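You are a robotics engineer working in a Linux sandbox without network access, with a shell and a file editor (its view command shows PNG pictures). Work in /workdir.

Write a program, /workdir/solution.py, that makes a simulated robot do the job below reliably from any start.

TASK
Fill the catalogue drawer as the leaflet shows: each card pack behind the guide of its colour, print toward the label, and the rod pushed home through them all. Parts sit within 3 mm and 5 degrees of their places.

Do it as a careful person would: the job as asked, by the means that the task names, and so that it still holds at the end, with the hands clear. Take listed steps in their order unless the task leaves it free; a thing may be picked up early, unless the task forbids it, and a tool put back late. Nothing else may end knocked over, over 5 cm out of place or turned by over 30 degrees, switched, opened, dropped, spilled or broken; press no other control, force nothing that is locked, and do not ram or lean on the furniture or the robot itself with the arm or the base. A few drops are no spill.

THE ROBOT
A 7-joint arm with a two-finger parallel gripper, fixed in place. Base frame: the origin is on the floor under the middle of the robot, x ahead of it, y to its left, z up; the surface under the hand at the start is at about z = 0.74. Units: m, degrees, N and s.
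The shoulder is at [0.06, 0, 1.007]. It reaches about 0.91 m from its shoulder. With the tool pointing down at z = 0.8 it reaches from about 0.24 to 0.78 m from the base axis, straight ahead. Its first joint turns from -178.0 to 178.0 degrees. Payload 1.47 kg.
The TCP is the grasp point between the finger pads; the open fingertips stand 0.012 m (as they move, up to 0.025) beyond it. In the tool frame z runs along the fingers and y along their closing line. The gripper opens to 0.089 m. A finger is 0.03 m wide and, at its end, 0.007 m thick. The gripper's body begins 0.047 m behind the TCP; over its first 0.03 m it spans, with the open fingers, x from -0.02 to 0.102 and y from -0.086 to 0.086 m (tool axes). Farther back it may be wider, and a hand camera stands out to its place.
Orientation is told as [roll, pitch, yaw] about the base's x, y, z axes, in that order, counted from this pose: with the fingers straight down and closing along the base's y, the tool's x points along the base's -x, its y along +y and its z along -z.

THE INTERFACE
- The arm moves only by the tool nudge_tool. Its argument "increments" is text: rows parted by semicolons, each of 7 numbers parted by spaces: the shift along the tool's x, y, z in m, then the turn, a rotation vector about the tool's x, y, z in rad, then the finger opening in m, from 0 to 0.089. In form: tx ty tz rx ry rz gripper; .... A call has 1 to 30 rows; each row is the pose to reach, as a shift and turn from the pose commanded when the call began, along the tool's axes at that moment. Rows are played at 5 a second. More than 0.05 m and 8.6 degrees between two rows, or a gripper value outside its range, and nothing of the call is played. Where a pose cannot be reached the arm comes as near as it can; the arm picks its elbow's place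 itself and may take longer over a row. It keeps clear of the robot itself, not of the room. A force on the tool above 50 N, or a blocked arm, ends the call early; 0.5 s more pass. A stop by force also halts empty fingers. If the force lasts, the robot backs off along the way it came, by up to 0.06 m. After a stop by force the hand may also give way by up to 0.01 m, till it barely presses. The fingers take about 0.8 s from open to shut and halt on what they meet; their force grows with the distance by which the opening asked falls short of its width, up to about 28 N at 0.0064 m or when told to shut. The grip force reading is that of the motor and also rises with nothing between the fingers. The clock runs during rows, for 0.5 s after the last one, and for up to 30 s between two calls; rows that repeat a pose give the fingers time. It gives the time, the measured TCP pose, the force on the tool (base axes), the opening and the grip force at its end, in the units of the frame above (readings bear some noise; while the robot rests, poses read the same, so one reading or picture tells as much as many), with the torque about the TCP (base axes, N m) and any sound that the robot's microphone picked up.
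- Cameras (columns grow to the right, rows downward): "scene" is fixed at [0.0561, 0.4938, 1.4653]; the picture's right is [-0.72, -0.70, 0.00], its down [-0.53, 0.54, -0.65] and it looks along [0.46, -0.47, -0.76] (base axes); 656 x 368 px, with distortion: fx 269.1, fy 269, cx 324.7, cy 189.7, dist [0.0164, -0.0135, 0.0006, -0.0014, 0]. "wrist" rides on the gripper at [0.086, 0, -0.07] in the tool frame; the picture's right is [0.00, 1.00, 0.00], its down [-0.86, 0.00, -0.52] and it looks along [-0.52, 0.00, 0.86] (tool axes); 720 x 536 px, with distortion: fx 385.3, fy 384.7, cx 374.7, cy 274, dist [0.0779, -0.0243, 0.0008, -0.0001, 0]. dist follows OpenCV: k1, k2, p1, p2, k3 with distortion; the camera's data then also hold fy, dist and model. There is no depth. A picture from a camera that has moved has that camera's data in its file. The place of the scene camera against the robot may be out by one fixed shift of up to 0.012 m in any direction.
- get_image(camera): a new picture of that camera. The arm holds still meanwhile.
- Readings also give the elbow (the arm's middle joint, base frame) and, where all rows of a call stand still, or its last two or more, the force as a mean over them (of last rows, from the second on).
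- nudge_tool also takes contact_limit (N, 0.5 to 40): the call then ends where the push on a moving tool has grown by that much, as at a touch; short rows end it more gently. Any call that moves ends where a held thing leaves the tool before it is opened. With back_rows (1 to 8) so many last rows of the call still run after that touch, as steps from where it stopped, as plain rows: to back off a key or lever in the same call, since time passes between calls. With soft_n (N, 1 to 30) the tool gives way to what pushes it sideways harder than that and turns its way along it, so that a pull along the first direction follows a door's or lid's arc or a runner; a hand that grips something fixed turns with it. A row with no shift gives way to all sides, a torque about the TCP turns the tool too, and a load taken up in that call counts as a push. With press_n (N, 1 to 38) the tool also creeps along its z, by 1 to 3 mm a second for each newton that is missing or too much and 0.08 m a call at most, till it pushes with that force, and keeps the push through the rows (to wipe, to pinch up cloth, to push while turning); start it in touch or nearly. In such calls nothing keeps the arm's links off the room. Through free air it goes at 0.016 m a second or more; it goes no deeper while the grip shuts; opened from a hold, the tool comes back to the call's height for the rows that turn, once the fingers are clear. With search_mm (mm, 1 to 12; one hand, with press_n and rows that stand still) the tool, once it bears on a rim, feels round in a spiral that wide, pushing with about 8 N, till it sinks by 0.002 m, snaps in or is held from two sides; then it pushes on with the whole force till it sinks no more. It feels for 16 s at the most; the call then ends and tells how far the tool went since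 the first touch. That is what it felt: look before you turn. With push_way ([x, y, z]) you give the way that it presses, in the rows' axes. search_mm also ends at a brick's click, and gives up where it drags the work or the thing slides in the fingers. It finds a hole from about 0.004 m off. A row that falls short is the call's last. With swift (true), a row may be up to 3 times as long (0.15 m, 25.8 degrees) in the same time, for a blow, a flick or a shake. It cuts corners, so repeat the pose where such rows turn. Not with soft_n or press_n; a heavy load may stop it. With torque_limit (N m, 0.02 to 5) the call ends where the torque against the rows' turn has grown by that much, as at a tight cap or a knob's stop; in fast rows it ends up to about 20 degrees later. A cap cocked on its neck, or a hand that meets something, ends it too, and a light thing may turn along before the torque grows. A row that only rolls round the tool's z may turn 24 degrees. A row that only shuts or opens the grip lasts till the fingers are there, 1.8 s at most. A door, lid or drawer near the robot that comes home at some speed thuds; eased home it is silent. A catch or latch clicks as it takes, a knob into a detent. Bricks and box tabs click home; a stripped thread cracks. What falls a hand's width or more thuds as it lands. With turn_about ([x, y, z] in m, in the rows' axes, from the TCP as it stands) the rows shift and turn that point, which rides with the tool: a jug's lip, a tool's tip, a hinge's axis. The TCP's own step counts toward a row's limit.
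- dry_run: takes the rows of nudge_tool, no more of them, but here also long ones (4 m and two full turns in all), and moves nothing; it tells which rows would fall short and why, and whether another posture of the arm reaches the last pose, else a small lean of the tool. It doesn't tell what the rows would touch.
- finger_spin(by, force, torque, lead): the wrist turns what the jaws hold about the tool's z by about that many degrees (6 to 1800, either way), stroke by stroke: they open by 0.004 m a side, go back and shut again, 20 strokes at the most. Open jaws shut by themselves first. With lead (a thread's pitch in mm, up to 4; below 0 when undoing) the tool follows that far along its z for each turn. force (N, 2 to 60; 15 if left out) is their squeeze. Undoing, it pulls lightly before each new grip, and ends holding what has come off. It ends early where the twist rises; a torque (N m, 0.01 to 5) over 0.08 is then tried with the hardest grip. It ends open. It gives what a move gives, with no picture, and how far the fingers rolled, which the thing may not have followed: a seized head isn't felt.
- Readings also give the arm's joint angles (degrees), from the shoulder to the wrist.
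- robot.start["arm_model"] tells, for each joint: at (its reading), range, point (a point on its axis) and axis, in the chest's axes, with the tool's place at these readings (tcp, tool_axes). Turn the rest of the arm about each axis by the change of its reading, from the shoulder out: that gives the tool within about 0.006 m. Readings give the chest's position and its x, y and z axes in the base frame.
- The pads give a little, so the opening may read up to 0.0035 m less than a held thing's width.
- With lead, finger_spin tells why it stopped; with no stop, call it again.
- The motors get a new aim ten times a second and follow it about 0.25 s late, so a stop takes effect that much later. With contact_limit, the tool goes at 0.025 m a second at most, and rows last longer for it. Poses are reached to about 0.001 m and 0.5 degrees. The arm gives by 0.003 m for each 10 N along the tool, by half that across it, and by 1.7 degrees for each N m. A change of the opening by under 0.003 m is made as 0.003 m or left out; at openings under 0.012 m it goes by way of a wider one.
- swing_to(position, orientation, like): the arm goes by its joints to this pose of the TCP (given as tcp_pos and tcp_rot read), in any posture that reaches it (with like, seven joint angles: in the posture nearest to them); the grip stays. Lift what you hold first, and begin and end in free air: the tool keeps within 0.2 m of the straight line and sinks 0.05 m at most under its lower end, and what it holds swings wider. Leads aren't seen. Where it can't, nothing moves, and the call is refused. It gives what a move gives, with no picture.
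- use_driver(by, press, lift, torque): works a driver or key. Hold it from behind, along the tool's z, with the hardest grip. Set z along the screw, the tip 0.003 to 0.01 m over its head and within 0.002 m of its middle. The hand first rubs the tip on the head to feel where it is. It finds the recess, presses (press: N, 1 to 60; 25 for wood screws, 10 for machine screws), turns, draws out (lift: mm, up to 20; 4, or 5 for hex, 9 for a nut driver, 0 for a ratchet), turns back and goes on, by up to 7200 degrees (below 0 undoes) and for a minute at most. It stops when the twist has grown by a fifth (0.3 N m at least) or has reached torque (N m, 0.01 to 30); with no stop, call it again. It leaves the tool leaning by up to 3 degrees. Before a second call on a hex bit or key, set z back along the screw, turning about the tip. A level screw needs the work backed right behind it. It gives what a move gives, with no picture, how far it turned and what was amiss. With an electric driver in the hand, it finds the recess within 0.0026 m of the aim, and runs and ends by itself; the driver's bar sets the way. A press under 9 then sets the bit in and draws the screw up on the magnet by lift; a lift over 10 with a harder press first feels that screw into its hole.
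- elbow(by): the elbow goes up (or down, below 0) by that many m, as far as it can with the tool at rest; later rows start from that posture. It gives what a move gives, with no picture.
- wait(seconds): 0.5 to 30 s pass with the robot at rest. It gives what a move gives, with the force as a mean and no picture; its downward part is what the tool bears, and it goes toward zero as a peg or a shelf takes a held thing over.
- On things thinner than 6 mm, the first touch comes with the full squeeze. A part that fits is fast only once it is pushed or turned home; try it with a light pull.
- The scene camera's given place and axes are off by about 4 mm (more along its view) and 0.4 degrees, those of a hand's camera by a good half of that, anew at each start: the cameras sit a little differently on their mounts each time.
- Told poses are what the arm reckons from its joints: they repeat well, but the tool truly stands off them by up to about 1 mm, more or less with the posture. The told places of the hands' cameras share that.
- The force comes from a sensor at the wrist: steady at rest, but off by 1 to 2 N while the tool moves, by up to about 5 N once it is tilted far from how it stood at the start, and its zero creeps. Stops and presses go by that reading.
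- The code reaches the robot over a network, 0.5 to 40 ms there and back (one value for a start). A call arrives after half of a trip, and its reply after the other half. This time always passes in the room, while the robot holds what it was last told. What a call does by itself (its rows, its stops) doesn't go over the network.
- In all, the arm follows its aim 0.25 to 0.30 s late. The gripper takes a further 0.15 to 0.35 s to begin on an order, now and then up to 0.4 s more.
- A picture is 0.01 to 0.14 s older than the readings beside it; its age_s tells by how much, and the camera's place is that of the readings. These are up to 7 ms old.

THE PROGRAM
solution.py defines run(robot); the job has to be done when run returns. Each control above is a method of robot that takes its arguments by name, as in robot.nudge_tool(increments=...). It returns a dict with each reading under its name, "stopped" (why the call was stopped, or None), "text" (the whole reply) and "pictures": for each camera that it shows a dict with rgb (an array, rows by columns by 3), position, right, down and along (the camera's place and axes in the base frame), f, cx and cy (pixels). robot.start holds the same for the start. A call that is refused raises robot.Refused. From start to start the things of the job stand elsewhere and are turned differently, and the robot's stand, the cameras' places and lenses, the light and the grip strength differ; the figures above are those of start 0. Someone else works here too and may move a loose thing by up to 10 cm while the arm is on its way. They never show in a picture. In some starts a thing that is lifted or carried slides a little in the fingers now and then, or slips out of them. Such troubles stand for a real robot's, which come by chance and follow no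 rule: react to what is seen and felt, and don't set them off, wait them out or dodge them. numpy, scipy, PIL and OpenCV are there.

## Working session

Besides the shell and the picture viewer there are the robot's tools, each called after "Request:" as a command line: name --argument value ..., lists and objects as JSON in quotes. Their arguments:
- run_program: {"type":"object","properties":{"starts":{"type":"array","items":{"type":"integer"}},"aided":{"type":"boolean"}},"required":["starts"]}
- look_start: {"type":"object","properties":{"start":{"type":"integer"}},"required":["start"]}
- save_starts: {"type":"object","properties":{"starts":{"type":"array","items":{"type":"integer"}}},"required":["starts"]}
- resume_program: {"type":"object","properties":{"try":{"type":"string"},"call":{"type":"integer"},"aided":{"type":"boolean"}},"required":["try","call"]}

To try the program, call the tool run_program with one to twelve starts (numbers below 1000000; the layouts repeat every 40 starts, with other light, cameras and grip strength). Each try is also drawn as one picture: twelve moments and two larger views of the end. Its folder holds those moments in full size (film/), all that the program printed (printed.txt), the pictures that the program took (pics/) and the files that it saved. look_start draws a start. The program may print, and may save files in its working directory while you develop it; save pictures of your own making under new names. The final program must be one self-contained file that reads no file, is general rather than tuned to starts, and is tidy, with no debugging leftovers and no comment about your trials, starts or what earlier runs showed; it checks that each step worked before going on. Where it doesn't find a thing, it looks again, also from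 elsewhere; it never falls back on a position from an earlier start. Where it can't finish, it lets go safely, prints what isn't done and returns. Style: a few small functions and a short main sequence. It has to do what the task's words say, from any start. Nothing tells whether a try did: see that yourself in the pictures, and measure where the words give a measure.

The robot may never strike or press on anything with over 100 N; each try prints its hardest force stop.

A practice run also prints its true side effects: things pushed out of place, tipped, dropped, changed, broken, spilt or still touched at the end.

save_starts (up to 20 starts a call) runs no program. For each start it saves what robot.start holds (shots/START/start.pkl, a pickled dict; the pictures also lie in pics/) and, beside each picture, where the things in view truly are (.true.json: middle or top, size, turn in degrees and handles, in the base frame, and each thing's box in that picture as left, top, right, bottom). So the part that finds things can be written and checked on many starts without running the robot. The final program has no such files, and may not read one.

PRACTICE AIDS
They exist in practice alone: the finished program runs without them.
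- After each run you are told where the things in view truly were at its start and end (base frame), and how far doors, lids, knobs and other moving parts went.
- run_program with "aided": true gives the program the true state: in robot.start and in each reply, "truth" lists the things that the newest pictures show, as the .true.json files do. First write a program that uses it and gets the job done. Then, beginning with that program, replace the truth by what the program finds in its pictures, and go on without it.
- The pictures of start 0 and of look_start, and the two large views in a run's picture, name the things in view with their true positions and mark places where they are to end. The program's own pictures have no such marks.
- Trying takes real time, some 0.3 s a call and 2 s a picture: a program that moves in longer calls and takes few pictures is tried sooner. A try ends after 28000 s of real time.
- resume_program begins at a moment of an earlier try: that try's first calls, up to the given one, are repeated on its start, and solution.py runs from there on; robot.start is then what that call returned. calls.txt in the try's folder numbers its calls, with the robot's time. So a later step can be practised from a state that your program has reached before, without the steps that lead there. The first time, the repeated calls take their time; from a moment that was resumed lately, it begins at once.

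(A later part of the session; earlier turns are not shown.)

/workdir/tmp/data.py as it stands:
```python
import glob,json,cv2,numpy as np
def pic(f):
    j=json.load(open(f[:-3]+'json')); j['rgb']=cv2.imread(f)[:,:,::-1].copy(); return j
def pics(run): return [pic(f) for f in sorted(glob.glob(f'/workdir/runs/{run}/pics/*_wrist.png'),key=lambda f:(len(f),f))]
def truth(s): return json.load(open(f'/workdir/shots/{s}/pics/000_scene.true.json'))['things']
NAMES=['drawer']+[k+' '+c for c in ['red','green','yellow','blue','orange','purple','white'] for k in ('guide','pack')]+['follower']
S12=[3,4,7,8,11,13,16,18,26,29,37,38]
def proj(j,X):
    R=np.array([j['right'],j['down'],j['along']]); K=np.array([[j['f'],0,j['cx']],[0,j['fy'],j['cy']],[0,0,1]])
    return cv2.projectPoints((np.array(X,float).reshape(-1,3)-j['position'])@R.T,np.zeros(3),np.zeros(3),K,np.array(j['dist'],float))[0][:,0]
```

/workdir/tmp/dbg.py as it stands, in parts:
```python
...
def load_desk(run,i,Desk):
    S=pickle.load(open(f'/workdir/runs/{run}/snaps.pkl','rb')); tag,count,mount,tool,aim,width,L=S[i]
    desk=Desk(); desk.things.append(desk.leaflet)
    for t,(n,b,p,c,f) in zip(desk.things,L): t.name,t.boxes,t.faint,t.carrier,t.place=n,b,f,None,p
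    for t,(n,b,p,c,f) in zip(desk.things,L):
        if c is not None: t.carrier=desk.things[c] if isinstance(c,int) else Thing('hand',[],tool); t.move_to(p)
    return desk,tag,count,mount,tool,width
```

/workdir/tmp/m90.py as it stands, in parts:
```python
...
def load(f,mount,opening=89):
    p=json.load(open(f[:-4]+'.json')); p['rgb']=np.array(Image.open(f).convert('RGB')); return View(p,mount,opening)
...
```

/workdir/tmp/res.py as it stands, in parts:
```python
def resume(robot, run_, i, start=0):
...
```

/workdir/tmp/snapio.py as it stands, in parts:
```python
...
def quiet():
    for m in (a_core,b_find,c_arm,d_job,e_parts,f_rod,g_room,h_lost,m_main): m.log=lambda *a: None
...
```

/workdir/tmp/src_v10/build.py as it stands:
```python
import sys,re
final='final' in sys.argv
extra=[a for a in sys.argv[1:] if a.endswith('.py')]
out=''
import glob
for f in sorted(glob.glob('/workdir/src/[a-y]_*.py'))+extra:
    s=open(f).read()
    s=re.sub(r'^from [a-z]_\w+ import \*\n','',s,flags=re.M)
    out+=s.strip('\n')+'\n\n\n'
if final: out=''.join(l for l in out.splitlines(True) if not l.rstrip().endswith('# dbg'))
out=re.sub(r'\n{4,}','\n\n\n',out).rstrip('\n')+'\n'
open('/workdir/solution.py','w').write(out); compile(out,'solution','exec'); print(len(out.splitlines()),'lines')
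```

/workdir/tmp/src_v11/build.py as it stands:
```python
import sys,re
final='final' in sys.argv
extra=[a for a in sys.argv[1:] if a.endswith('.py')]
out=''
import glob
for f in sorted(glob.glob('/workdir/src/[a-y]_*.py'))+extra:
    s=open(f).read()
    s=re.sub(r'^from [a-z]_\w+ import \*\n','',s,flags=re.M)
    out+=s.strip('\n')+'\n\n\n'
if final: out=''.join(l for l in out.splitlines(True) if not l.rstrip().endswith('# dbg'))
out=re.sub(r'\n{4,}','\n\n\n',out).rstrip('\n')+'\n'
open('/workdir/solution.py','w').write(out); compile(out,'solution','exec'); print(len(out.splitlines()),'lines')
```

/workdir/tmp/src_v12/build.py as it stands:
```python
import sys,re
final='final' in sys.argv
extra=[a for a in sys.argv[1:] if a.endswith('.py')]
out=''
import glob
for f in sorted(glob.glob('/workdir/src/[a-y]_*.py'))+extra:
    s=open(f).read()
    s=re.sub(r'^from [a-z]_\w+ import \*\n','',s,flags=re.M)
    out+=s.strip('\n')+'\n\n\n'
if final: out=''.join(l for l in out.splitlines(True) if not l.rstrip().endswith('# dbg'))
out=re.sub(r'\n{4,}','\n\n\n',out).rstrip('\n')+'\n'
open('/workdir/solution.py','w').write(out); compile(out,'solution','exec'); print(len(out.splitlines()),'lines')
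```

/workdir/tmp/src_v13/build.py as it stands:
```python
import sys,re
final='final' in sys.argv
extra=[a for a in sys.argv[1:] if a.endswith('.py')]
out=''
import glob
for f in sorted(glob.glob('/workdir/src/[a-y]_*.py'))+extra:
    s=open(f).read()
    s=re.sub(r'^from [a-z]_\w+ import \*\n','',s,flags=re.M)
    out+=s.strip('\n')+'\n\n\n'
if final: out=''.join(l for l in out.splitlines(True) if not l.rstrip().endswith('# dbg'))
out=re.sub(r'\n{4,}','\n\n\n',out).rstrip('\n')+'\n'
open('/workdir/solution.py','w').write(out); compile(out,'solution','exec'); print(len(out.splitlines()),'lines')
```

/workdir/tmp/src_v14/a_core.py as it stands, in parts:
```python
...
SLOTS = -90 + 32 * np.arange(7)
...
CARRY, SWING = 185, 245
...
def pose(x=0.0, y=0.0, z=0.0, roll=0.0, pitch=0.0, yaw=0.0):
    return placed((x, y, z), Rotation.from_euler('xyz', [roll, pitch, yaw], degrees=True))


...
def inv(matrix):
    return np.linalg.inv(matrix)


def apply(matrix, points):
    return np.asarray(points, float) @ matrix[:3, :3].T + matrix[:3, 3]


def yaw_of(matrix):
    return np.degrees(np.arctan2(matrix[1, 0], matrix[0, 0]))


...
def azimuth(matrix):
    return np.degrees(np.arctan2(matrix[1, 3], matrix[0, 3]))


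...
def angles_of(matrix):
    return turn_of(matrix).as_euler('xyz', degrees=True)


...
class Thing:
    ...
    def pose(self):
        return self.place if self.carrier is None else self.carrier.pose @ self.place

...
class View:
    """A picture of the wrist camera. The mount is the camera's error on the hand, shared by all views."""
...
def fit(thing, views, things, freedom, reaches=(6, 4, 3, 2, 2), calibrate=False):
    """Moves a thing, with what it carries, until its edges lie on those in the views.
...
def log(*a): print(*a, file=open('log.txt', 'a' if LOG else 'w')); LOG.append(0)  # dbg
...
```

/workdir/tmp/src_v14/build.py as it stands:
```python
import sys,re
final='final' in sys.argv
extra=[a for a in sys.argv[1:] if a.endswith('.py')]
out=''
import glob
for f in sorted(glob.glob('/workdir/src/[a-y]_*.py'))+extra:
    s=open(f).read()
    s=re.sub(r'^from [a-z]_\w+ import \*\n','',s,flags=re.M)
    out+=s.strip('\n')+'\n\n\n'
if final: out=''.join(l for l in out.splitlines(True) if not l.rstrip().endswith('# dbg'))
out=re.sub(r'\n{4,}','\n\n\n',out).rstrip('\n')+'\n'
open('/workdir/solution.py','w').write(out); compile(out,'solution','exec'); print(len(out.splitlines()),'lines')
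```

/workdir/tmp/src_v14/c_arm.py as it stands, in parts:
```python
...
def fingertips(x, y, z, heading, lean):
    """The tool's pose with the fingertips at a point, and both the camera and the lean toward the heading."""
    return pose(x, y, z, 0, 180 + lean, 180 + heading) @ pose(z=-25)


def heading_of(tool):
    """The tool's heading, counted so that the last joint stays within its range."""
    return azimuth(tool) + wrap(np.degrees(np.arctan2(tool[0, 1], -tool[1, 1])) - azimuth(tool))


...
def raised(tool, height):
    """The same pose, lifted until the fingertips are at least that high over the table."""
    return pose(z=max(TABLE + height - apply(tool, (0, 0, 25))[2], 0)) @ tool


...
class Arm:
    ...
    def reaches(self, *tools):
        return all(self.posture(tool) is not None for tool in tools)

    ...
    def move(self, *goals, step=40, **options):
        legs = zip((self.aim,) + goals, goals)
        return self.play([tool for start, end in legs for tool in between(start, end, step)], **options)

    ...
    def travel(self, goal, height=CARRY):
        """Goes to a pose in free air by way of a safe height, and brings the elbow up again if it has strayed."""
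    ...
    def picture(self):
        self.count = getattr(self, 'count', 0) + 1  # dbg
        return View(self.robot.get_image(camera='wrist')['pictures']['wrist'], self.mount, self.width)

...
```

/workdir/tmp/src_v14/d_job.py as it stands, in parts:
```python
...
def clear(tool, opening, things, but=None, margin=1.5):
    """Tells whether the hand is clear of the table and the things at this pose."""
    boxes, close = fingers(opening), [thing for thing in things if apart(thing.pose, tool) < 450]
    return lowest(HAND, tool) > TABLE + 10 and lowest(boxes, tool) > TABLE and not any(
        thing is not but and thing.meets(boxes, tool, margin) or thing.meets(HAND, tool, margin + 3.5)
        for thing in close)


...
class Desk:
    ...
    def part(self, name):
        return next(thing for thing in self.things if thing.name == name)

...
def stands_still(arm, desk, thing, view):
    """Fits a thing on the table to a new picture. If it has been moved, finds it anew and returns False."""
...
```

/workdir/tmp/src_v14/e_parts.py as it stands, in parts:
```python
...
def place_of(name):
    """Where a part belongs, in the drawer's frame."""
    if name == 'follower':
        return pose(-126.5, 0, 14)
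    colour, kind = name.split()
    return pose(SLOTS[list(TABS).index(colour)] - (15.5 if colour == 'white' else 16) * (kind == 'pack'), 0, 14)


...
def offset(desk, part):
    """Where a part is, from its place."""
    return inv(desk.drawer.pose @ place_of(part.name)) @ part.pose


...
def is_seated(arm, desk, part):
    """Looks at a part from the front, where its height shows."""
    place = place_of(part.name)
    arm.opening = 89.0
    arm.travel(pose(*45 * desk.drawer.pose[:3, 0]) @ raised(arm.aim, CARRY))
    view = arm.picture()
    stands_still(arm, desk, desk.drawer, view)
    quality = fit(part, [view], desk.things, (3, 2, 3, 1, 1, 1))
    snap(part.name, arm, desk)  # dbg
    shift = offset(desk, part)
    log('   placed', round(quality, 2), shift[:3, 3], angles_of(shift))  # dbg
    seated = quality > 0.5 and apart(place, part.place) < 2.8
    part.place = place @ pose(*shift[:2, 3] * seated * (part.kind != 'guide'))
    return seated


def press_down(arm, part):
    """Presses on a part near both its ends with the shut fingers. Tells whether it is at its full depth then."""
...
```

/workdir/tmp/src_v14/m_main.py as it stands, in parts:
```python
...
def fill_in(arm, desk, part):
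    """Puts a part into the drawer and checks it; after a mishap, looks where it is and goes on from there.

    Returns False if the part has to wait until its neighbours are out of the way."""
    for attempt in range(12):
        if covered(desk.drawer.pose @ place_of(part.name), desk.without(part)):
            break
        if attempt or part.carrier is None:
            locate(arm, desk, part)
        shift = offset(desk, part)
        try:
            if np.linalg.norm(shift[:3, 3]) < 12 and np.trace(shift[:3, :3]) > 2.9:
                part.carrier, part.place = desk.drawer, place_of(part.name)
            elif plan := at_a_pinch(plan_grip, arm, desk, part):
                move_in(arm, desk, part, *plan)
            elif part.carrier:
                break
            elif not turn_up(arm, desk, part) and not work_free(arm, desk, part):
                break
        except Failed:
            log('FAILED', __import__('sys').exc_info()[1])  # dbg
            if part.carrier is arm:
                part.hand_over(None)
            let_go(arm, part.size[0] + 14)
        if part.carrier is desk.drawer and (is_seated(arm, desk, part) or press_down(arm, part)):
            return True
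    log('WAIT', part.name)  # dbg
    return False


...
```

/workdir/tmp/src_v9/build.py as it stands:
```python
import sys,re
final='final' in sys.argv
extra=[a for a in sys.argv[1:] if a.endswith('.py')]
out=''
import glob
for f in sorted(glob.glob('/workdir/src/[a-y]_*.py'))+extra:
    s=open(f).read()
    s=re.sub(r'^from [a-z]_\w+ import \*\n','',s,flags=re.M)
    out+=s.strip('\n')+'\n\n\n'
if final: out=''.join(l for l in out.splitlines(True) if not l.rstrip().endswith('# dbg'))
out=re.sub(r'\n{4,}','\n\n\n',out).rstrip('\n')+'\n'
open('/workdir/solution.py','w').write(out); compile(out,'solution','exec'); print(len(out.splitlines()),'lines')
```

```bash
cd /workdir; md5sum solution.py tmp/final_v2.py; python tmp/placed2.py 073 074 075 088; echo; cat tmp/res.py; grep -n "dbg" src/a_core.py src/c_arm.py src/b_find.py; sed -n 375,410p runs/090_start2461/calls.txt
```

```text
2bc33c4cfc49d22173533f64df5c05e7  solution.py
2bc33c4cfc49d22173533f64df5c05e7  tmp/final_v2.py
blue pack 48 0.06 0.54 lift 17.8
green pack 48 0.15 0.6 lift 16.4
orange pack 48 0.37 0.6 lift 16.3
purple pack 48 0.24 0.55 lift 18.1
red pack 48 -0.19 0.61 lift 20.5
white pack 48 0.19 0.65 lift 19.3
yellow pack 48 -0.02 0.4 lift 16.5
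[  0   0   0   4  11  57 103  76  29   7   1   0   0]
gz 61.5 1.5 -0.18 -0.06 | lean -2.5 5.91 0.01 0.01 | side 80.62 40.0 -0.01 -0.01 | hx -0.02 0.31 -0.19 0.09 | hy 0.03 0.63 -0.05 -0.03 | hz 0.2 0.66 -0.07 -0.01 | hr 0.11 0.53 -0.09 0.07 | hp 0.0 0.0 nan nan | hyaw -0.0 0.13 0.14 0.08 | dx 0.07 0.45 0.5 0.26 | dy -0.09 0.61 -0.12 -0.02 | dz 17.6 2.1 -0.09 0.07 | dr 0.01 0.17 0.04 -0.02 | dp -0.02 0.14 -0.29 0.12 | dyaw -0.01 0.17 -0.02 -0.04 | fx 0.06 0.58 -0.03 0.04 | fy 0.08 0.44 -0.03 0.11 | fz -1.49 0.6 -0.02 -0.0 | q 0.96 0.04 0.03 -0.1 | x 0.1 0.58 1.0 0.97 | y -0.02 0.55 -0.2 0.09 | z 0.17 0.49 0.15 0.13 | r -0.01 0.11 -0.1 0.24 | p 0.05 0.11 0.61 0.16 | yaw 0.0 0.31 -0.12 0.03 | 
 90 -20.0 9 0.21 0.64 21.0
 90 -15.0 6 0.28 0.55 21.0
 90 -10.0 44 0.02 0.66 19.0
 90 0.0 211 0.11 0.56 17.0
 -90 0.0 12 0.13 0.6 17.0
def resume(robot, run_, i, start=0):
    import pickle
    if 'arm_model' not in robot.start:
        robot.start['arm_model'] = pickle.load(open(f'/workdir/shots/{start}/start.pkl', 'rb'))['arm_model']
    arm = Arm(robot)
    tag, count, mount, tool, aim, width, L = pickle.load(open(f'/workdir/runs/{run_}/snaps.pkl', 'rb'))[i]
    desk = Desk(); desk.things.append(desk.leaflet)
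    for t, (n, b, p, c, f) in zip(desk.things, L): t.name, t.boxes, t.faint, t.carrier, t.place = n, b, f, None, p
    for t, (n, b, p, c, f) in zip(desk.things, L):
        if c is not None: t.carrier = desk.things[c] if isinstance(c, int) else Thing('hand', [], tool); t.move_to(p)
    import os
    col = pickle.load(open(f'/workdir/runs/{run_}/colours.pkl', 'rb')) if os.path.exists(f'/workdir/runs/{run_}/colours.pkl') else {k: np.array(v) * 0.009 for k, v in PACKS.items()}
    for t in desk.things: t.colour = col.get(t.name)
    arm.mount[:] = mount; arm.count = 0
    print('resumed', tag, np.abs(tool - arm.pose)[:3, 3])
    if width < 60: arm.opening = 0
    return arm, desk
src/a_core.py:317:np.set_printoptions(precision=1, suppress=True, linewidth=200)  # dbg
src/a_core.py:318:LOG = []  # dbg
src/a_core.py:319:def log(*a): print(*a, file=open('log.txt', 'a' if LOG else 'w')); LOG.append(0)  # dbg
src/a_core.py:320:SNAPS = []  # dbg
src/a_core.py:321:def snap(tag, arm, desk):  # dbg
src/a_core.py:322:    import pickle  # dbg
src/a_core.py:323:    SNAPS.append((tag, arm.count, arm.mount.copy(), arm.pose, arm.aim, arm.width, [(t.name, t.boxes, t.pose, 'hand' if t.carrier is arm else t.carrier and desk.things.index(t.carrier), t.faint) for t in desk.things]))  # dbg
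src/a_core.py:324:    pickle.dump(SNAPS, open('snaps.pkl', 'wb'))  # dbg
src/a_core.py:325:    pickle.dump({t.name: t.colour for t in desk.things}, open('colours.pkl', 'wb'))  # dbg
src/a_core.py:326:import warnings; warnings.simplefilter('ignore')  # dbg
src/c_arm.py:104:                log('DROPPED', str(self.state['stopped'])[:18], self.pose[:3, 3], self.state['time_s'], self.state['text'].splitlines()[-2][:14])  # dbg
src/c_arm.py:108:                log('  stop', str(self.state['stopped'])[11:34], (self.aim - self.pose)[:3, 3], self.state['force'])  # dbg
src/c_arm.py:129:            log('  swing', arrived, self.state['joint angles'], like)  # dbg
src/c_arm.py:148:        log('   gripped', round(self.width, 1), self.state['gripper_force'], self.state['force'])  # dbg
src/c_arm.py:156:        self.count = getattr(self, 'count', 0) + 1  # dbg
src/b_find.py:115:    log('print', round(front, 3), round(back, 3))  # dbg
375 621.8 s nudge_tool
376 623.7 s nudge_tool
377 624.4 s nudge_tool
378 624.5 s get_image
379 628.8 s nudge_tool
380 630.0 s swing_to
381 630.8 s nudge_tool
382 630.8 s get_image
383 632.8 s nudge_tool
384 633.7 s nudge_tool
385 636.9 s nudge_tool
386 638.7 s nudge_tool
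387 640.0 s nudge_tool
388 643.8 s nudge_tool
389 645.1 s swing_to
390 645.9 s nudge_tool
391 646.9 s nudge_tool
392 647.6 s nudge_tool
393 647.6 s get_image
394 649.4 s nudge_tool
395 652.6 s nudge_tool
396 655.4 s nudge_tool
397 657.1 s nudge_tool
398 658.2 s nudge_tool
399 659.6 s nudge_tool
400 660.4 s nudge_tool
401 660.4 s get_image
402 663.9 s nudge_tool
403 665.4 s nudge_tool
404 665.5 s get_image
405 667.5 s nudge_tool
406 669.2 s nudge_tool
407 672.4 s nudge_tool
408 674.5 s nudge_tool
409 675.9 s nudge_tool
410 678.4 s nudge_tool
numpy/lib/_function_base_impl.py:3065: RuntimeWarning: invalid value encountered in divide
  c /= stddev[:, None]
numpy/lib/_function_base_impl.py:3066: RuntimeWarning: invalid value encountered in divide
  c /= stddev[None, :]
```

```bash
cd /workdir; cat tmp/snapio.py; nproc; ls runs/069_start280 runs/073_start323; python - <<'E'
import pickle
S=pickle.load(open('/workdir/runs/073_start323/snaps.pkl','rb'))
print([(s[0],s[1]) for s in S][:14])
E
ls runs/073_start323/pics | grep -c png; grep -n "^def " src/h_lost.py src/g_room.py
```

```text
from dbg import *
from m_main import *
import a_core,b_find,c_arm,d_job,e_parts,f_rod,g_room,h_lost,m_main,time,glob
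def quiet():
    for m in (a_core,b_find,c_arm,d_job,e_parts,f_rod,g_room,h_lost,m_main): m.log=lambda *a: None
def located(run):
    P=pics(run); S=pickle.load(open(f'/workdir/runs/{run}/snaps.pkl','rb')); C=pickle.load(open(f'/workdir/runs/{run}/colours.pkl','rb'))
    names=[' '.join(l.split()[1:3]) if l.split()[2] in('guide','pack') else l.split()[1] for l in open(f'/workdir/runs/{run}/log.txt') if l.startswith('LOCATED')]
    for k,i in enumerate(n for n,s in enumerate(S) if s[0]=='located'):
        def get(i=i,k=k):
            desk,tag,count,mount,tool,width=load_desk(run,i,Desk)
            for t in desk.things: t.colour=C.get(t.name)
            V=[View(P[c],mount,width) for c in range(count-3,count+1)]; at=lambda v:v.told[:3,3]+v.told[:3,2]*340
            return desk,desk.part(names[k]),[v for v in V if np.linalg.norm(at(v)-at(V[-1]))<25]
        yield get
class R: pass
def arm_of(run):
    r=R(); r.start=pickle.load(open(f'/workdir/shots/{int(run[9:])%40}/start.pkl','rb')); return Arm(r)
2
runs/069_start280:
calls.txt
colours.pkl
film
film.png
log.txt
pics
printed.txt
snaps.pkl
solution.py
truth_end.pkl
truth_filled.pkl

runs/073_start323:
calls.txt
colours.pkl
film
film.png
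log.txt
pics
printed.txt
snaps.pkl
solution.py
truth_end.pkl
truth_filled.pkl
[('survey', 15), ('again', 17), ('follower', 18), ('follower', 19), ('follower', 20), ('white guide', 21), ('white guide', 22), ('white guide', 23), ('white pack', 24), ('white pack', 25), ('white pack', 26), ('purple guide', 27), ('purple guide', 28), ('purple guide', 29)]
68
src/h_lost.py:10:def evidence(view, part, things):
src/h_lost.py:30:def sights_of(part, views, things):
src/h_lost.py:34:def votes(sight, points):
src/h_lost.py:41:def mean_votes(sights, points):
src/h_lost.py:45:def coverage(size, view, sight, turns, places):
src/h_lost.py:56:def spread_out(points, turns, places):
src/h_lost.py:60:def sunk(part, things, turns, places):
src/h_lost.py:68:def resting_poses(part, sights, place):
src/h_lost.py:78:def likely_poses(part, views, things, point):
src/h_lost.py:99:def marks_agree(part, views, things):
src/h_lost.py:112:def fit_loose(part, views, desk, point):
src/h_lost.py:145:def rod_shows(sights, turns, places):
src/h_lost.py:151:def fit_loose_rod(rod, views, desk, point):
src/h_lost.py:167:def fit_neighbours(desk, part, views):
src/h_lost.py:178:def fit_tipped(desk, part, views):
src/h_lost.py:193:def locate(arm, desk, part):
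src/h_lost.py:214:def face_grips(part):
src/h_lost.py:222:def edge_grips(part):
src/h_lost.py:234:def supposing(part, place):
src/h_lost.py:242:def stances(desk, part):
src/h_lost.py:260:def good_stances(arm, desk, part):
src/h_lost.py:269:def transfers(arm, desk, part, ways):
src/h_lost.py:287:def plan_turn(arm, desk, part, good):
src/h_lost.py:297:def at_a_pinch(plan, arm, desk, part, *more):
src/h_lost.py:307:def turn_up(arm, desk, part):
src/h_lost.py:320:def in_drawer(desk, part):
src/h_lost.py:324:def slides(arm, desk, part, sure):
src/h_lost.py:347:def strokes(part, shift, on_face):
src/h_lost.py:362:def nudge(arm, desk, part, shifts):
src/h_lost.py:385:def leans_in_stand(desk, part):
src/h_lost.py:391:def tipping_arc(part):
src/h_lost.py:400:def tip_back(arm, desk, part):
src/h_lost.py:425:def see_rod(arm, desk):
src/h_lost.py:444:def recover_rod(arm, desk):
src/g_room.py:6:def handles(desk, thing):
src/g_room.py:15:def drag(arm, desk, thing, goal):
src/g_room.py:45:def nearest_place(desk, thing, home, suits):
src/g_room.py:62:def arrange(arm, desk, thing, *wishes):
src/g_room.py:79:def make_room(arm, desk):
src/g_room.py:99:def push_aside(arm, desk):
```

```bash
cd /workdir/tmp; cat dbg.py; cat > seat_set.py <<'E'
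from snapio import *
import os
quiet()
cols=['red','green','yellow','blue','orange','purple','white']
OUT=[]
for d in sorted(glob.glob('/workdir/runs/*_start*')):
    f=d+'/truth_filled.pkl'
    if not os.path.exists(f) or not os.path.exists(d+'/pics') or not os.path.exists(d+'/snaps.pkl'): continue
    T=pickle.load(open(f,'rb')); run=d[14:]
    g=np.array([t['centre'][:2] for t in T if t['name']=='guide card'])*1000; p=np.array([t['centre'][:2] for t in T if t['name'] in('card pack','follower block')])*1000
    if len(g)!=7 or len(p)!=8: continue
    s=102-32*np.arange(7); u,o=np.polyfit(s,g,1); u/=np.linalg.norm(u); o=g.mean(0)-u*s.mean(); v=np.array([-u[1],u[0]])
    x=(p-o)@u-np.r_[s-16,-126.5]; y=(p-o)@v; x[6]-=0.5
    S=pickle.load(open(d+'/snaps.pkl','rb')); P=pics(run)
    for k,n in enumerate([c+' pack' for c in cols]+['follower']):
        I=[i for i,q in enumerate(S) if q[0]==n and next(t for t in q[6] if t[0]==n)[3]==0]
        if not I: continue
        desk,tag,count,mount,tool,width=load_desk(run,I[-1],Desk)
        if count<len(P): OUT.append((run,n,x[k],y[k],desk,P[count],mount,width))
print(len(OUT)); pickle.dump(OUT,open('seat_set.pkl','wb'))
E
time python seat_set.py; ls -la seat_set.pkl; df -h . | tail -1
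```

```text
import sys; sys.path.insert(0,'/workdir/src'); sys.path.insert(0,'/workdir/tmp')
from a_core import *
from data import *
import data
np.set_printoptions(precision=2,suppress=True,linewidth=170)
def draw(v,things,only=None,s=2,mask=True):
    im=cv2.resize(v.lens['rgb'][:,:,::-1],None,fx=s,fy=s,interpolation=cv2.INTER_CUBIC).copy()
    for t in (only or things):
        p,d=outline(t.boxes); P=apply(t.pose,p); ok=v.sees(P,things)
        for x,y in v.project(P[ok]): cv2.circle(im,(int(((x+.5)*s-.5)*16),int(((y+.5)*s-.5)*16)),12,(0,255,0),-1,cv2.LINE_AA,4)
    if mask:
        c,_=cv2.findContours(v.free,cv2.RETR_LIST,cv2.CHAIN_APPROX_SIMPLE); cv2.drawContours(im,[(k*s).astype(np.int32) for k in c],-1,(255,0,255),1)
    return im
def tpose(t,z=TABLE): return pose(t['centre'][0]*1e3,t['centre'][1]*1e3,z,yaw=t['yaw'])
import pickle
def load_desk(run,i,Desk):
    S=pickle.load(open(f'/workdir/runs/{run}/snaps.pkl','rb')); tag,count,mount,tool,aim,width,L=S[i]
    desk=Desk(); desk.things.append(desk.leaflet)
    for t,(n,b,p,c,f) in zip(desk.things,L): t.name,t.boxes,t.faint,t.carrier,t.place=n,b,f,None,p
    for t,(n,b,p,c,f) in zip(desk.things,L):
        if c is not None: t.carrier=desk.things[c] if isinstance(c,int) else Thing('hand',[],tool); t.move_to(p)
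    return desk,tag,count,mount,tool,width
536
-rw-r--r-- 1 agent agent 624613941 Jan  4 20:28 seat_set.pkl
/dev/vda        252G   12G   70G  14% /
real	1m26.918s
user	1m1.754s
sys	0m3.922s
```

```bash
cd /workdir/tmp; cat > seat1.py <<'E'
from snapio import *
from multiprocessing import Pool
quiet()
D=pickle.load(open('seat_set.pkl','rb'))
def one(i):
    run,n,x,y,desk,pic,mount,width=D[i]
    v=View(pic,mount.copy(),width); part=desk.part(n); out=[x,y]
    def top(): o=offset(desk,part); return apply(o,(0,0,75))[0]
    part.place=place_of(n); q=fit(part,[v],desk.things,(3,2,3,1,1,1)); out+=[q,offset(desk,part)[0,3]]
    out+=[q,top()]
    part.place=place_of(n); q=fit(part,[v],desk.things,(3,2,0,0,0,1)); out+=[q,top()]
    fits=[]
    for s in (0,-2,2):
        part.place=place_of(n)@pose(s); fits.append((fit(part,[v],desk.things,(3,2,0,0,0,1),(3,2,2)),top()))
    out+=list(max(fits))
    return out
if __name__=='__main__':
    R=np.array(Pool(2).map(one,range(len(D)))); np.save('seat1.npy',R)
    for k in range(4):
        e=R[:,3+2*k]-R[:,0]; print(k,'q',R[:,2+2*k].mean().round(2),'bias',e.mean().round(2),'std',e.std().round(2),'slope',np.polyfit(R[:,0],R[:,3+2*k],1),np.sort(abs(e))[-5:])
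    for i in np.flatnonzero((abs(R[:,0])>2.1)|(abs(R[:,9])>2)): print(i,D[i][0],D[i][1],R[i])
E
time python seat1.py
```

```text
0 q 0.93 bias 0.11 std 0.47 slope [0.6  0.08] [1.39 1.47 1.5  1.52 1.69]
1 q 0.93 bias 0.14 std 0.43 slope [0.71 0.12] [1.22 1.26 1.35 1.41 1.43]
2 q 0.92 bias 0.1 std 0.43 slope [0.7  0.08] [1.2  1.21 1.34 1.44 1.47]
3 q 0.92 bias 0.1 std 0.52 slope [0.69 0.08] [2.12 2.73 2.95 3.22 4.21]
2 046_start252 yellow pack [-0.16 -0.87  0.99  0.45  0.99  0.43  0.99  0.3   0.39 -3.11]
5 046_start252 purple pack [-2.21 -0.25  0.92 -1.39  0.92 -1.68  0.9  -1.66  0.91 -1.68]
29 046_start256 purple pack [-2.36 -0.61  0.8  -1.69  0.8  -1.95  0.71 -1.83  0.54  0.37]
35 046_start257 blue pack [-2.57  0.55  0.98 -2.04  0.98 -2.38  0.98 -2.25  0.97 -2.27]
37 046_start257 purple pack [-2.57 -0.52  0.7  -2.21  0.7  -2.41  0.86 -2.61  0.86 -2.63]
48 046_start260 red pack [-2.22  0.89  1.   -0.7   1.   -0.81  1.   -0.78  1.   -0.78]
49 046_start260 green pack [-3.18 -0.49  0.98 -1.8   0.98 -2.19  0.96 -1.97  0.98 -1.98]
51 046_start260 blue pack [-3.1   1.46  0.98 -1.93  0.98 -2.28  0.99 -2.25  0.98 -2.26]
64 046_start262 red pack [-2.19 -0.01  1.   -1.2   1.   -1.36  0.99 -1.31  0.99 -1.31]
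69 046_start262 purple pack [2.27 1.04 0.95 1.82 0.95 2.05 0.96 2.04 0.95 2.05]
79 046_start263 follower [ 0.43 -0.87  0.69  0.06  0.69 -0.06  0.64 -0.07  0.55 -2.8 ]
81 055_start255 green pack [2.02 0.99 0.99 1.86 0.99 2.16 0.99 2.19 0.99 2.2 ]
89 055_start257 green pack [-2.57 -0.55  0.97 -1.93  0.97 -2.49  0.97 -2.44  0.97 -2.52]
105 055_start259 green pack [-3.32  0.32  0.96 -1.64  0.96 -2.06  0.96 -1.98  0.96 -2.01]
113 055_start260 green pack [1.54 0.15 0.99 1.95 0.99 2.18 0.99 2.19 0.99 2.2 ]
121 055_start264 green pack [-2.91 -0.78  0.96 -1.52  0.96 -2.15  0.97 -1.94  0.96 -1.94]
153 055_start269 green pack [-2.27  0.57  0.92 -1.64  0.92 -1.76  0.89 -1.9   0.87 -1.92]
194 069_start280 yellow pack [-3.53 -1.71  0.98 -2.06  0.98 -2.57  0.98 -2.54  0.98 -2.55]
210 069_start287 yellow pack [-2.19 -0.64  0.97 -0.92  0.97 -1.21  0.97 -1.17  0.97 -1.18]
230 069_start300 white pack [ 0.73 -1.26  0.94  0.65  0.94  0.63  0.95  0.63  0.58  2.36]
302 073_start321 white pack [ 2.18 -0.52  0.95  1.62  0.95  2.03  0.95  1.84  0.95  1.86]
305 073_start323 green pack [-2.37 -0.98  0.96 -1.59  0.96 -2.13  0.96 -1.97  0.98 -1.99]
325 073_start325 purple pack [2.92 1.02 0.97 1.93 0.97 2.09 0.98 2.22 0.98 2.25]
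334 073_start327 white pack [-1.97 -0.29  0.93 -1.82  0.93 -2.34  0.93 -2.42  0.92 -2.4 ]
352 074_start328 red pack [2.18 0.33 0.98 1.52 0.98 1.65 0.98 1.9  0.98 1.92]
423 074_start338 follower [ 2.57 -1.7   0.48  1.79  0.48  1.84  0.51  2.11  0.52  2.2 ]
460 075_start344 orange pack [ 1.18 -0.95  0.95  0.69  0.95  0.94  0.97  0.55  0.5  -3.03]
515 075_start362 blue pack [2.33 0.26 1.   1.58 1.   1.82 1.   1.93 1.   1.94]
real	0m30.:00s
user	0m53.260s
sys	0m1.627s
```

```bash
cd /workdir; python - <<'E'
import pickle
S=pickle.load(open('/workdir/runs/069_start280/snaps.pkl','rb'))
print([(i,s[0],s[1]) for i,s in enumerate(S) if 'yellow' in s[0]])
L=[l for l in open('/workdir/runs/069_start280/calls.txt') if 'get_image' in l]
for i,s in enumerate(S):
    if s[0]=='yellow pack': print(i,L[s[1]-1].strip())
E
grep -n "force\|press" src/g_room.py src/h_lost.py | cut -c1-160 | head
```

```text
[(30, 'yellow guide', 48), (31, 'yellow guide', 49), (33, 'yellow guide', 54), (34, 'yellow guide', 55), (35, 'yellow pack', 56), (36, 'yellow pack', 57), (37, 'yellow pack', 58)]
35 363 597.9 s get_image
36 373 613.6 s get_image
37 381 626.2 s get_image
src/g_room.py:36:        with contextlib.suppress(Dropped):
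src/g_room.py:39:        log('   dragged', arm.state['force'], arm.state['ft_torque'])  # dbg
src/h_lost.py:367:    how = {'press_n': 5, 'contact_limit': 12} if on_face else {'contact_limit': 3}
src/h_lost.py:378:            log('   nudged', (arm.pose - path[-1])[:3, 3], arm.state['force'])  # dbg
src/h_lost.py:415:    arm.play([arm.aim @ inv(first) @ tool for tool in arc], press_n=3, contact_limit=12)
src/h_lost.py:416:    log('   nudged', (arm.pose - arc[-1])[:3, 3], arm.state['force'])  # dbg
src/h_lost.py:419:        arm.move(pose(*beyond * way[:2], -4) @ arm.aim, step=2, press_n=3, contact_limit=12)
```

```bash
cd /workdir; cat > tmp/w1.py <<'E'
def true_offsets(arm):
    T = arm.robot.get_image(camera='wrist')['truth']
    g = np.array([t['centre'][:2] for t in T if t['name'] == 'guide card' and t['centre'][2] > 0.797]) * 1000
    d = next(t for t in T if 'drawer' in t['name']); u = np.array([np.cos(np.radians(d['yaw'])), np.sin(np.radians(d['yaw']))])
    o = g.mean(0) - u * SLOTS[:len(g)].mean()
    P = sorted(((np.array(t['centre'][:2]) * 1000 - o) @ u, t['yaw'] - d['yaw'], t['tilt'], t['centre'][2]) for t in T if t['name'] in ('card pack', 'follower block') and t['centre'][2] > 0.788)
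    P = np.array(P); P[:, 0] -= np.r_[-126.5, SLOTS - 16][:len(P)]
    print('   truth x', P[:, 0], 'yaw', P[:, 1], 'tilt', P[:, 2], 'drawer', d['centre'][:2], d['yaw'])


def measure(arm, desk, part):
    arm.opening = 89.0
    place = place_of(part.name)
    arm.travel(desk.drawer.pose @ place @ fingertips(20, 0, CARRY - 14, 90, 0))
    view = arm.picture()
    stands_still(arm, desk, desk.drawer, view)
    part.place = place
    q = fit(part, [view], desk.things, (3, 2, 3, 1, 1, 1))
    o = offset(desk, part); top = apply(o, (0, 0, 75))
    print(part.name, 'q', round(q, 2), 'top', top, 'yaw', round(yaw_of(o), 1))
    part.place = place @ pose(*top[:2], yaw=yaw_of(o))
    true_offsets(arm)
    return top[0]


def wipe(arm, desk, part, shift, lift, push):
    def at(x, y, z):
        return part.pose @ fingertips(x, y - 77.5, 63 + z, 90, 0)
    arm.opening = 0
    arm.travel(at(0, -4, 45), 150)
    ok = arm.move(at(0, -4, 0), step=4, contact_limit=4)
    f0 = np.array(arm.state['force'])
    ok2 = arm.move(at(0, 4, 0), step=0.8, contact_limit=1.5)
    here = lambda: apply(inv(part.pose) @ arm.pose, (0, 0, 25)) + (0, 77.5, -63)
    print('   touch', ok, ok2, here(), f0, np.array(arm.state['force']) - f0)
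    y = here()[1]
    if push:
        arm.move(at(0, y, lift), at(shift, y, lift), step=0.6, press_n=push, push_way=[1, 0, 0])
    else:
        arm.move(at(0, y + 0.5, lift), at(shift, y + 0.5, lift), step=0.6)
    print('   wiped', shift, lift, push, here(), np.array(arm.state['force']) - f0, arm.state['stopped'])
    arm.aim = arm.pose
    arm.move(at(shift, -4, 0), step=1.5)
    arm.move(at(shift, -4, 50), step=10)


def run(robot):
    arm, desk = resume(robot, '069_start280', 37, 0)
    for name, shift, lift, push in (('yellow pack', 4, 2, 2), ('yellow pack', -3, 2, 0), ('yellow pack', 3, 0, 2), ('orange pack', -3, 2, 2), ('orange pack', 3, 2, 0)):
        part = desk.part(name)
        if shift in (4, -3) and push: measure(arm, desk, part)
        wipe(arm, desk, part, shift, lift, push)
        measure(arm, desk, part)
E
cd src; python build.py ../tmp/res.py ../tmp/w1.py
```

```text
1900 lines
```

Request:
resume_program --try "069_start280" --call 381 --aided true

```text
start 280: the program ran to its end; ended at 717 s after 63 calls; force stops 0; side effects: none; picture: runs/091_start280/film.png
truly, at the start (base frame, m): catalogue drawer middle [0.497, -0.049, 0.787], turned -79.0 degrees; guide card middle [0.443, -0.403, 0.793], turned -83.0 degrees; card pack middle [0.532, 0.323, 0.783], turned -85.0 degrees; guide card middle [0.456, -0.51, 0.793], turned -83.0 degrees; card pack middle [0.33, 0.364, 0.783], turned -88.0 degrees; guide card middle [0.43, -0.296, 0.793], turned -83.0 degrees; card pack middle [0.337, 0.196, 0.783], turned -88.0 degrees; guide card middle [0.447, -0.439, 0.793], turned -83.0 degrees; card pack middle [0.538, 0.268, 0.783], turned -85.0 degrees; guide card middle [0.434, -0.331, 0.793], turned -83.0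 degrees; card pack middle [0.335, 0.252, 0.783], turned -88.0 degrees; guide card middle [0.451, -0.474, 0.793], turned -83.0 degrees; card pack middle [0.527, 0.379, 0.783], turned -85.0 degrees; guide card middle [0.438, -0.367, 0.793], turned -83.0 degrees; card pack middle [0.332, 0.308, 0.783], turned -88.0 degrees; follower block middle [0.543, 0.212, 0.785], turned -85.0 degrees
truly, at the end (base frame, m): catalogue drawer middle [0.498, -0.049, 0.787], turned -80.0 degrees; guide card middle [0.443, -0.404, 0.793], turned -84.0 degrees; card pack middle [0.532, 0.323, 0.783], turned -85.0 degrees; guide card middle [0.455, -0.513, 0.793], turned -84.0 degrees; card pack middle [0.33, 0.364, 0.783], turned -88.0 degrees; guide card middle [0.505, -0.086, 0.801], turned -80.0 degrees; card pack middle [0.502, -0.07, 0.791], turned -77.0 degrees; guide card middle [0.499, -0.054, 0.801], turned -80.0 degrees; card pack middle [0.497, -0.039, 0.791], turned -79.0 degrees; guide card middle [0.494, -0.023, 0.801], turned -80.0 degrees; card pack middle [0.491, -0.006, 0.791], turned -80.0 degrees; guide card middle [0.488, 0.009, 0.801], turned -80.0 degrees; card pack middle [0.484, 0.025, 0.791], turned -79.0 degrees; guide card middle [0.482, 0.04, 0.801], turned -79.0 degrees; card pack middle [0.478, 0.056, 0.791], turned -80.0 degrees; follower block middle [0.474, 0.076, 0.793], turned -80.0 degrees
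resumed yellow pack [0.1 0.3 0.1]
yellow pack q 0.82 top [-2.4 -0.9 75.2] yaw 0.0
   truth x [-0.4 -0.5 -0.9 -1.5  0.4 -3.5] yaw [0. 0. 1. 0. 1. 1.] tilt [0. 0. 0. 0. 0. 0.] drawer [0.498, -0.049] -80.0
   touch True False [-0.1  0.6 -0.2] [0.8 0.8 0.7] [ 0.2 -0.1 -0.1]
   wiped 4 2 2 [3.5 2.3 0.7] [-2.4 -0.5 -0.8] None
yellow pack q 0.92 top [-0.6  0.3 75.4] yaw 1.5
   truth x [-0.4 -0.5 -0.9 -1.5  0.4 -1.2] yaw [0. 0. 1. 0. 1. 2.] tilt [0. 0. 0. 0. 0. 0.] drawer [0.498, -0.049] -80.0
   touch True False [-0.2  0.9  0.1] [1.  0.6 0.6] [-0.3  0.1  0.1]
   wiped -3 2 0 [-3.1  0.8  1.8] [-0.2  0.  -0.1] None
yellow pack q 0.92 top [-1.1  0.6 75.2] yaw 0.9
   truth x [-0.4 -0.5 -0.9 -1.5  0.4 -2.2] yaw [0. 0. 1. 0. 1. 2.] tilt [0. 0. 0. 0. 0. 0.] drawer [0.498, -0.049] -80.0
   touch True False [0.1 0.7 0.4] [0.9 0.8 0.5] [-0.6  0.  -0.2]
   wiped 3 0 2 [ 2.4  0.5 -0.9] [-3.9 -0.3  0. ] None
yellow pack q 0.97 top [-0.1  0.2 75.2] yaw 2.1
   truth x [-0.4 -0.5 -0.9 -1.5  0.4 -0.2] yaw [0. 0. 1. 0. 1. 3.] tilt [0. 0. 0. 0. 0. 0.] drawer [0.498, -0.049] -80.0
orange pack q 0.94 top [-1.  -1.  75.4] yaw -0.2
   truth x [-0.4 -0.5 -0.9 -1.5  0.4 -0.2] yaw [0. 0. 1. 0. 1. 3.] tilt [0. 0. 0. 0. 0. 0.] drawer [0.498, -0.049] -80.0
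   touch True False [0.4 0.3 0.4] [1.  0.6 0.4] [-0.3 -0.2  0.2]
   wiped -3 2 2 [-2.8  2.   1.8] [-2.3 -1.3  0.1] None
orange pack q 0.61 top [-1.2  0.6 75.4] yaw -0.3
   truth x [-0.2 -0.3 -0.7 -2.   0.5 -0.1] yaw [ 0.  0.  1. -1.  1.  3.] tilt [0. 0. 0. 0. 0. 0.] drawer [0.498, -0.049] -80.0
   touch True False [0.3 0.2 0.3] [0.9 0.9 0.5] [-0.3 -0.4 -0.1]
   wiped 3 2 0 [2.8 0.7 1.3] [-1.5 -0.2 -0.3] None
orange pack q 0.94 top [-1.1  0.9 75.3] yaw -0.2
   truth x [-0.2 -0.3 -0.7 -1.   0.5 -0.1] yaw [0. 0. 1. 0. 1. 3.] tilt [0. 0. 0. 0. 0. 0.] drawer [0.498, -0.049] -80.0
```

```bash
cd /workdir; grep -h dragged runs/088_*/log.txt | cut -c1-50 | head -12; python - <<'E'
import re
p='/workdir/src/e_parts.py'; s=open(p).read()
old=s[s.index("    shift = offset(desk, part)\n    log('   placed'"):s.index("    return seated\n")]
new='''    shift = apply(offset(desk, part), (0, 0, 75)) - (0, 0, 75)
    log('   placed', round(quality, 2), shift, angles_of(offset(desk, part)))  # dbg
    seated = quality > 0.5 and np.all(np.abs(shift) < (3.5, 2.5, 2.5))
    part.place = place @ pose(*shift[:2] * seated * (part.kind != 'guide'))
'''
s=s.replace(old,new)
s+='''

def wipe(arm, desk, part, side, shift):
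    """Shifts one end of a seated part along the drawer: the shut fingers bear on it, lift it a little and take it."""
    end = part.pose @ pose(yaw=90 + 90 * side) @ pose(0, -77.5, 63)
    tools = [end @ fingertips(0, -4, 0, heading, 0) for heading in (90, -90)]
    for tool in sorted(tools, key=lambda tool: abs(heading_of(tool) - azimuth(tool))):
        if arm.reaches(tool, raised(tool, 150)) and clear(tool, 0, desk.things):
            arm.opening = 0
            arm.travel(raised(tool, 125), 150)
            if arm.move(tool, step=4, contact_limit=4):
                arm.move(pose(*8 * end[:3, 1]) @ tool, step=0.8, contact_limit=1.5)
                lifted, along = pose(z=2) @ arm.aim, pose(*shift * part.pose[:3, 0])
                arm.move(lifted, along @ lifted, step=0.6, press_n=2, push_way=(end[:3, 1] @ tool[:3, :3]).tolist())
                log('WIPED', part.name, side, round(shift, 1), apply(inv(end) @ arm.pose, (0, 0, 25)), arm.state['force'])  # dbg
                arm.aim = arm.pose
                arm.move(along @ tool, step=1.5)
            arm.move(raised(arm.aim, 125), step=10)
            return


def centre(arm, desk, part):
    """Brings a part that has landed near the limit of its place back toward the middle, and looks at it again."""
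    nearer = -np.sign(part.pose[:2, 1] @ part.pose[:2, 3])
    for side in (nearer, -nearer, nearer):
        if abs(shift := offset(desk, part)[0, 3]) > 1.7:
            wipe(arm, desk, part, side, -1.5 * shift)
            is_seated(arm, desk, part)
'''
open(p,'w').write(s)
p='/workdir/src/m_main.py'; s=open(p).read()
s=s.replace("""press_down(arm, part)):
            return True""","""press_down(arm, part)):
            centre(arm, desk, part)
            return True""")
open(p,'w').write(s)
E
sed -n '/^def is_seated/,/return seated/p' src/e_parts.py; grep -h placed runs/088_*/log.txt runs/07[345]_*/log.txt | python -c "
import sys,re,numpy as np
R=np.array([[float(x) for x in re.findall(r'-?\d+\.?\d*',l)] for l in sys.stdin])
top=R[:,1:4]+75*np.radians(np.c_[R[:,5],-R[:,4],0*R[:,0]])
ok=R[:,0]>0.5
print(len(R),ok.sum(),(np.linalg.norm(R[ok,1:4],axis=1)>=2.8).sum(),(abs(top[ok])>=(3.5,2.5,2.5)).any(1).sum(),np.sort(abs(top[ok]),0)[-6:].round(1))"
```

```text
   dragged [-1.5, 0.7, -3.7] [-0.21, 0.12, 0.02]
   dragged [-0.6, 0.5, -4.1] [-0.23, 0.2, 0.01]
   dragged [0.4, -0.4, -4.6] [-0.05, 0.1, 0.06]
   dragged [-0.3, 0.5, -4.9] [0.13, 0.25, 0.1]
   dragged [-0.7, -0.8, -4.4] [0.22, 0.28, 0.13]
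   dragged [0.1, -0.3, -6.8] [-0.18, 0.44, 0.0]
   dragged [0.1, -0.4, -5.8] [-0.06, 0.31, -0.02]
def is_seated(arm, desk, part):
    """Looks at a part from the front, where its height shows."""
    place = place_of(part.name)
    arm.opening = 89.0
    arm.travel(pose(*45 * desk.drawer.pose[:3, 0]) @ raised(arm.aim, CARRY))
    view = arm.picture()
    stands_still(arm, desk, desk.drawer, view)
    quality = fit(part, [view], desk.things, (3, 2, 3, 1, 1, 1))
    snap(part.name, arm, desk)  # dbg
    shift = apply(offset(desk, part), (0, 0, 75)) - (0, 0, 75)
    log('   placed', round(quality, 2), shift, angles_of(offset(desk, part)))  # dbg
    seated = quality > 0.5 and np.all(np.abs(shift) < (3.5, 2.5, 2.5))
    part.place = place @ pose(*shift[:2] * seated * (part.kind != 'guide'))
    return seated
720 717 0 0 [[2.  1.2 1.5]
 [2.  1.3 1.5]
 [2.  1.4 1.5]
 [2.1 1.4 1.6]
 [2.3 1.4 1.6]
 [2.4 1.4 1.6]]
```

```bash
cd /workdir; python - <<'E'
p='/workdir/src/e_parts.py'; s=open(p).read()
s=s.replace("nearer = -np.sign(part.pose[:2, 1] @ part.pose[:2, 3])","nearer = -1 if part.pose[:2, 1] @ part.pose[:2, 3] > 0 else 1")
open(p,'w').write(s)
E
cat > tmp/w2.py <<'E'
real_centre, real_thread = centre, thread_rod
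RNG = np.random.default_rng(3)


def centre(arm, desk, part):
    if part.kind != 'guide':
        s = RNG.choice([-1, 1]) if part.kind == 'pack' else 1
        x = offset(desk, part)[0, 3]
        log('SPOIL', part.name, s)
        for side in (1, -1):
            wipe(arm, desk, part, side, s * 3.3 - x)
        is_seated(arm, desk, part)
        log('CENTRE')
    real_centre(arm, desk, part)


def save_truth(arm, desk, name):
    import pickle
    pickle.dump(arm.robot.get_image(camera='scene')['truth'], open(name, 'wb'))


def thread_rod(arm, desk):
    save_truth(arm, desk, 'truth_filled.pkl')
    real_thread(arm, desk)
    save_truth(arm, desk, 'truth_end.pkl')
E
cd src; python build.py ../tmp/w2.py
```

```text
1882 lines
```

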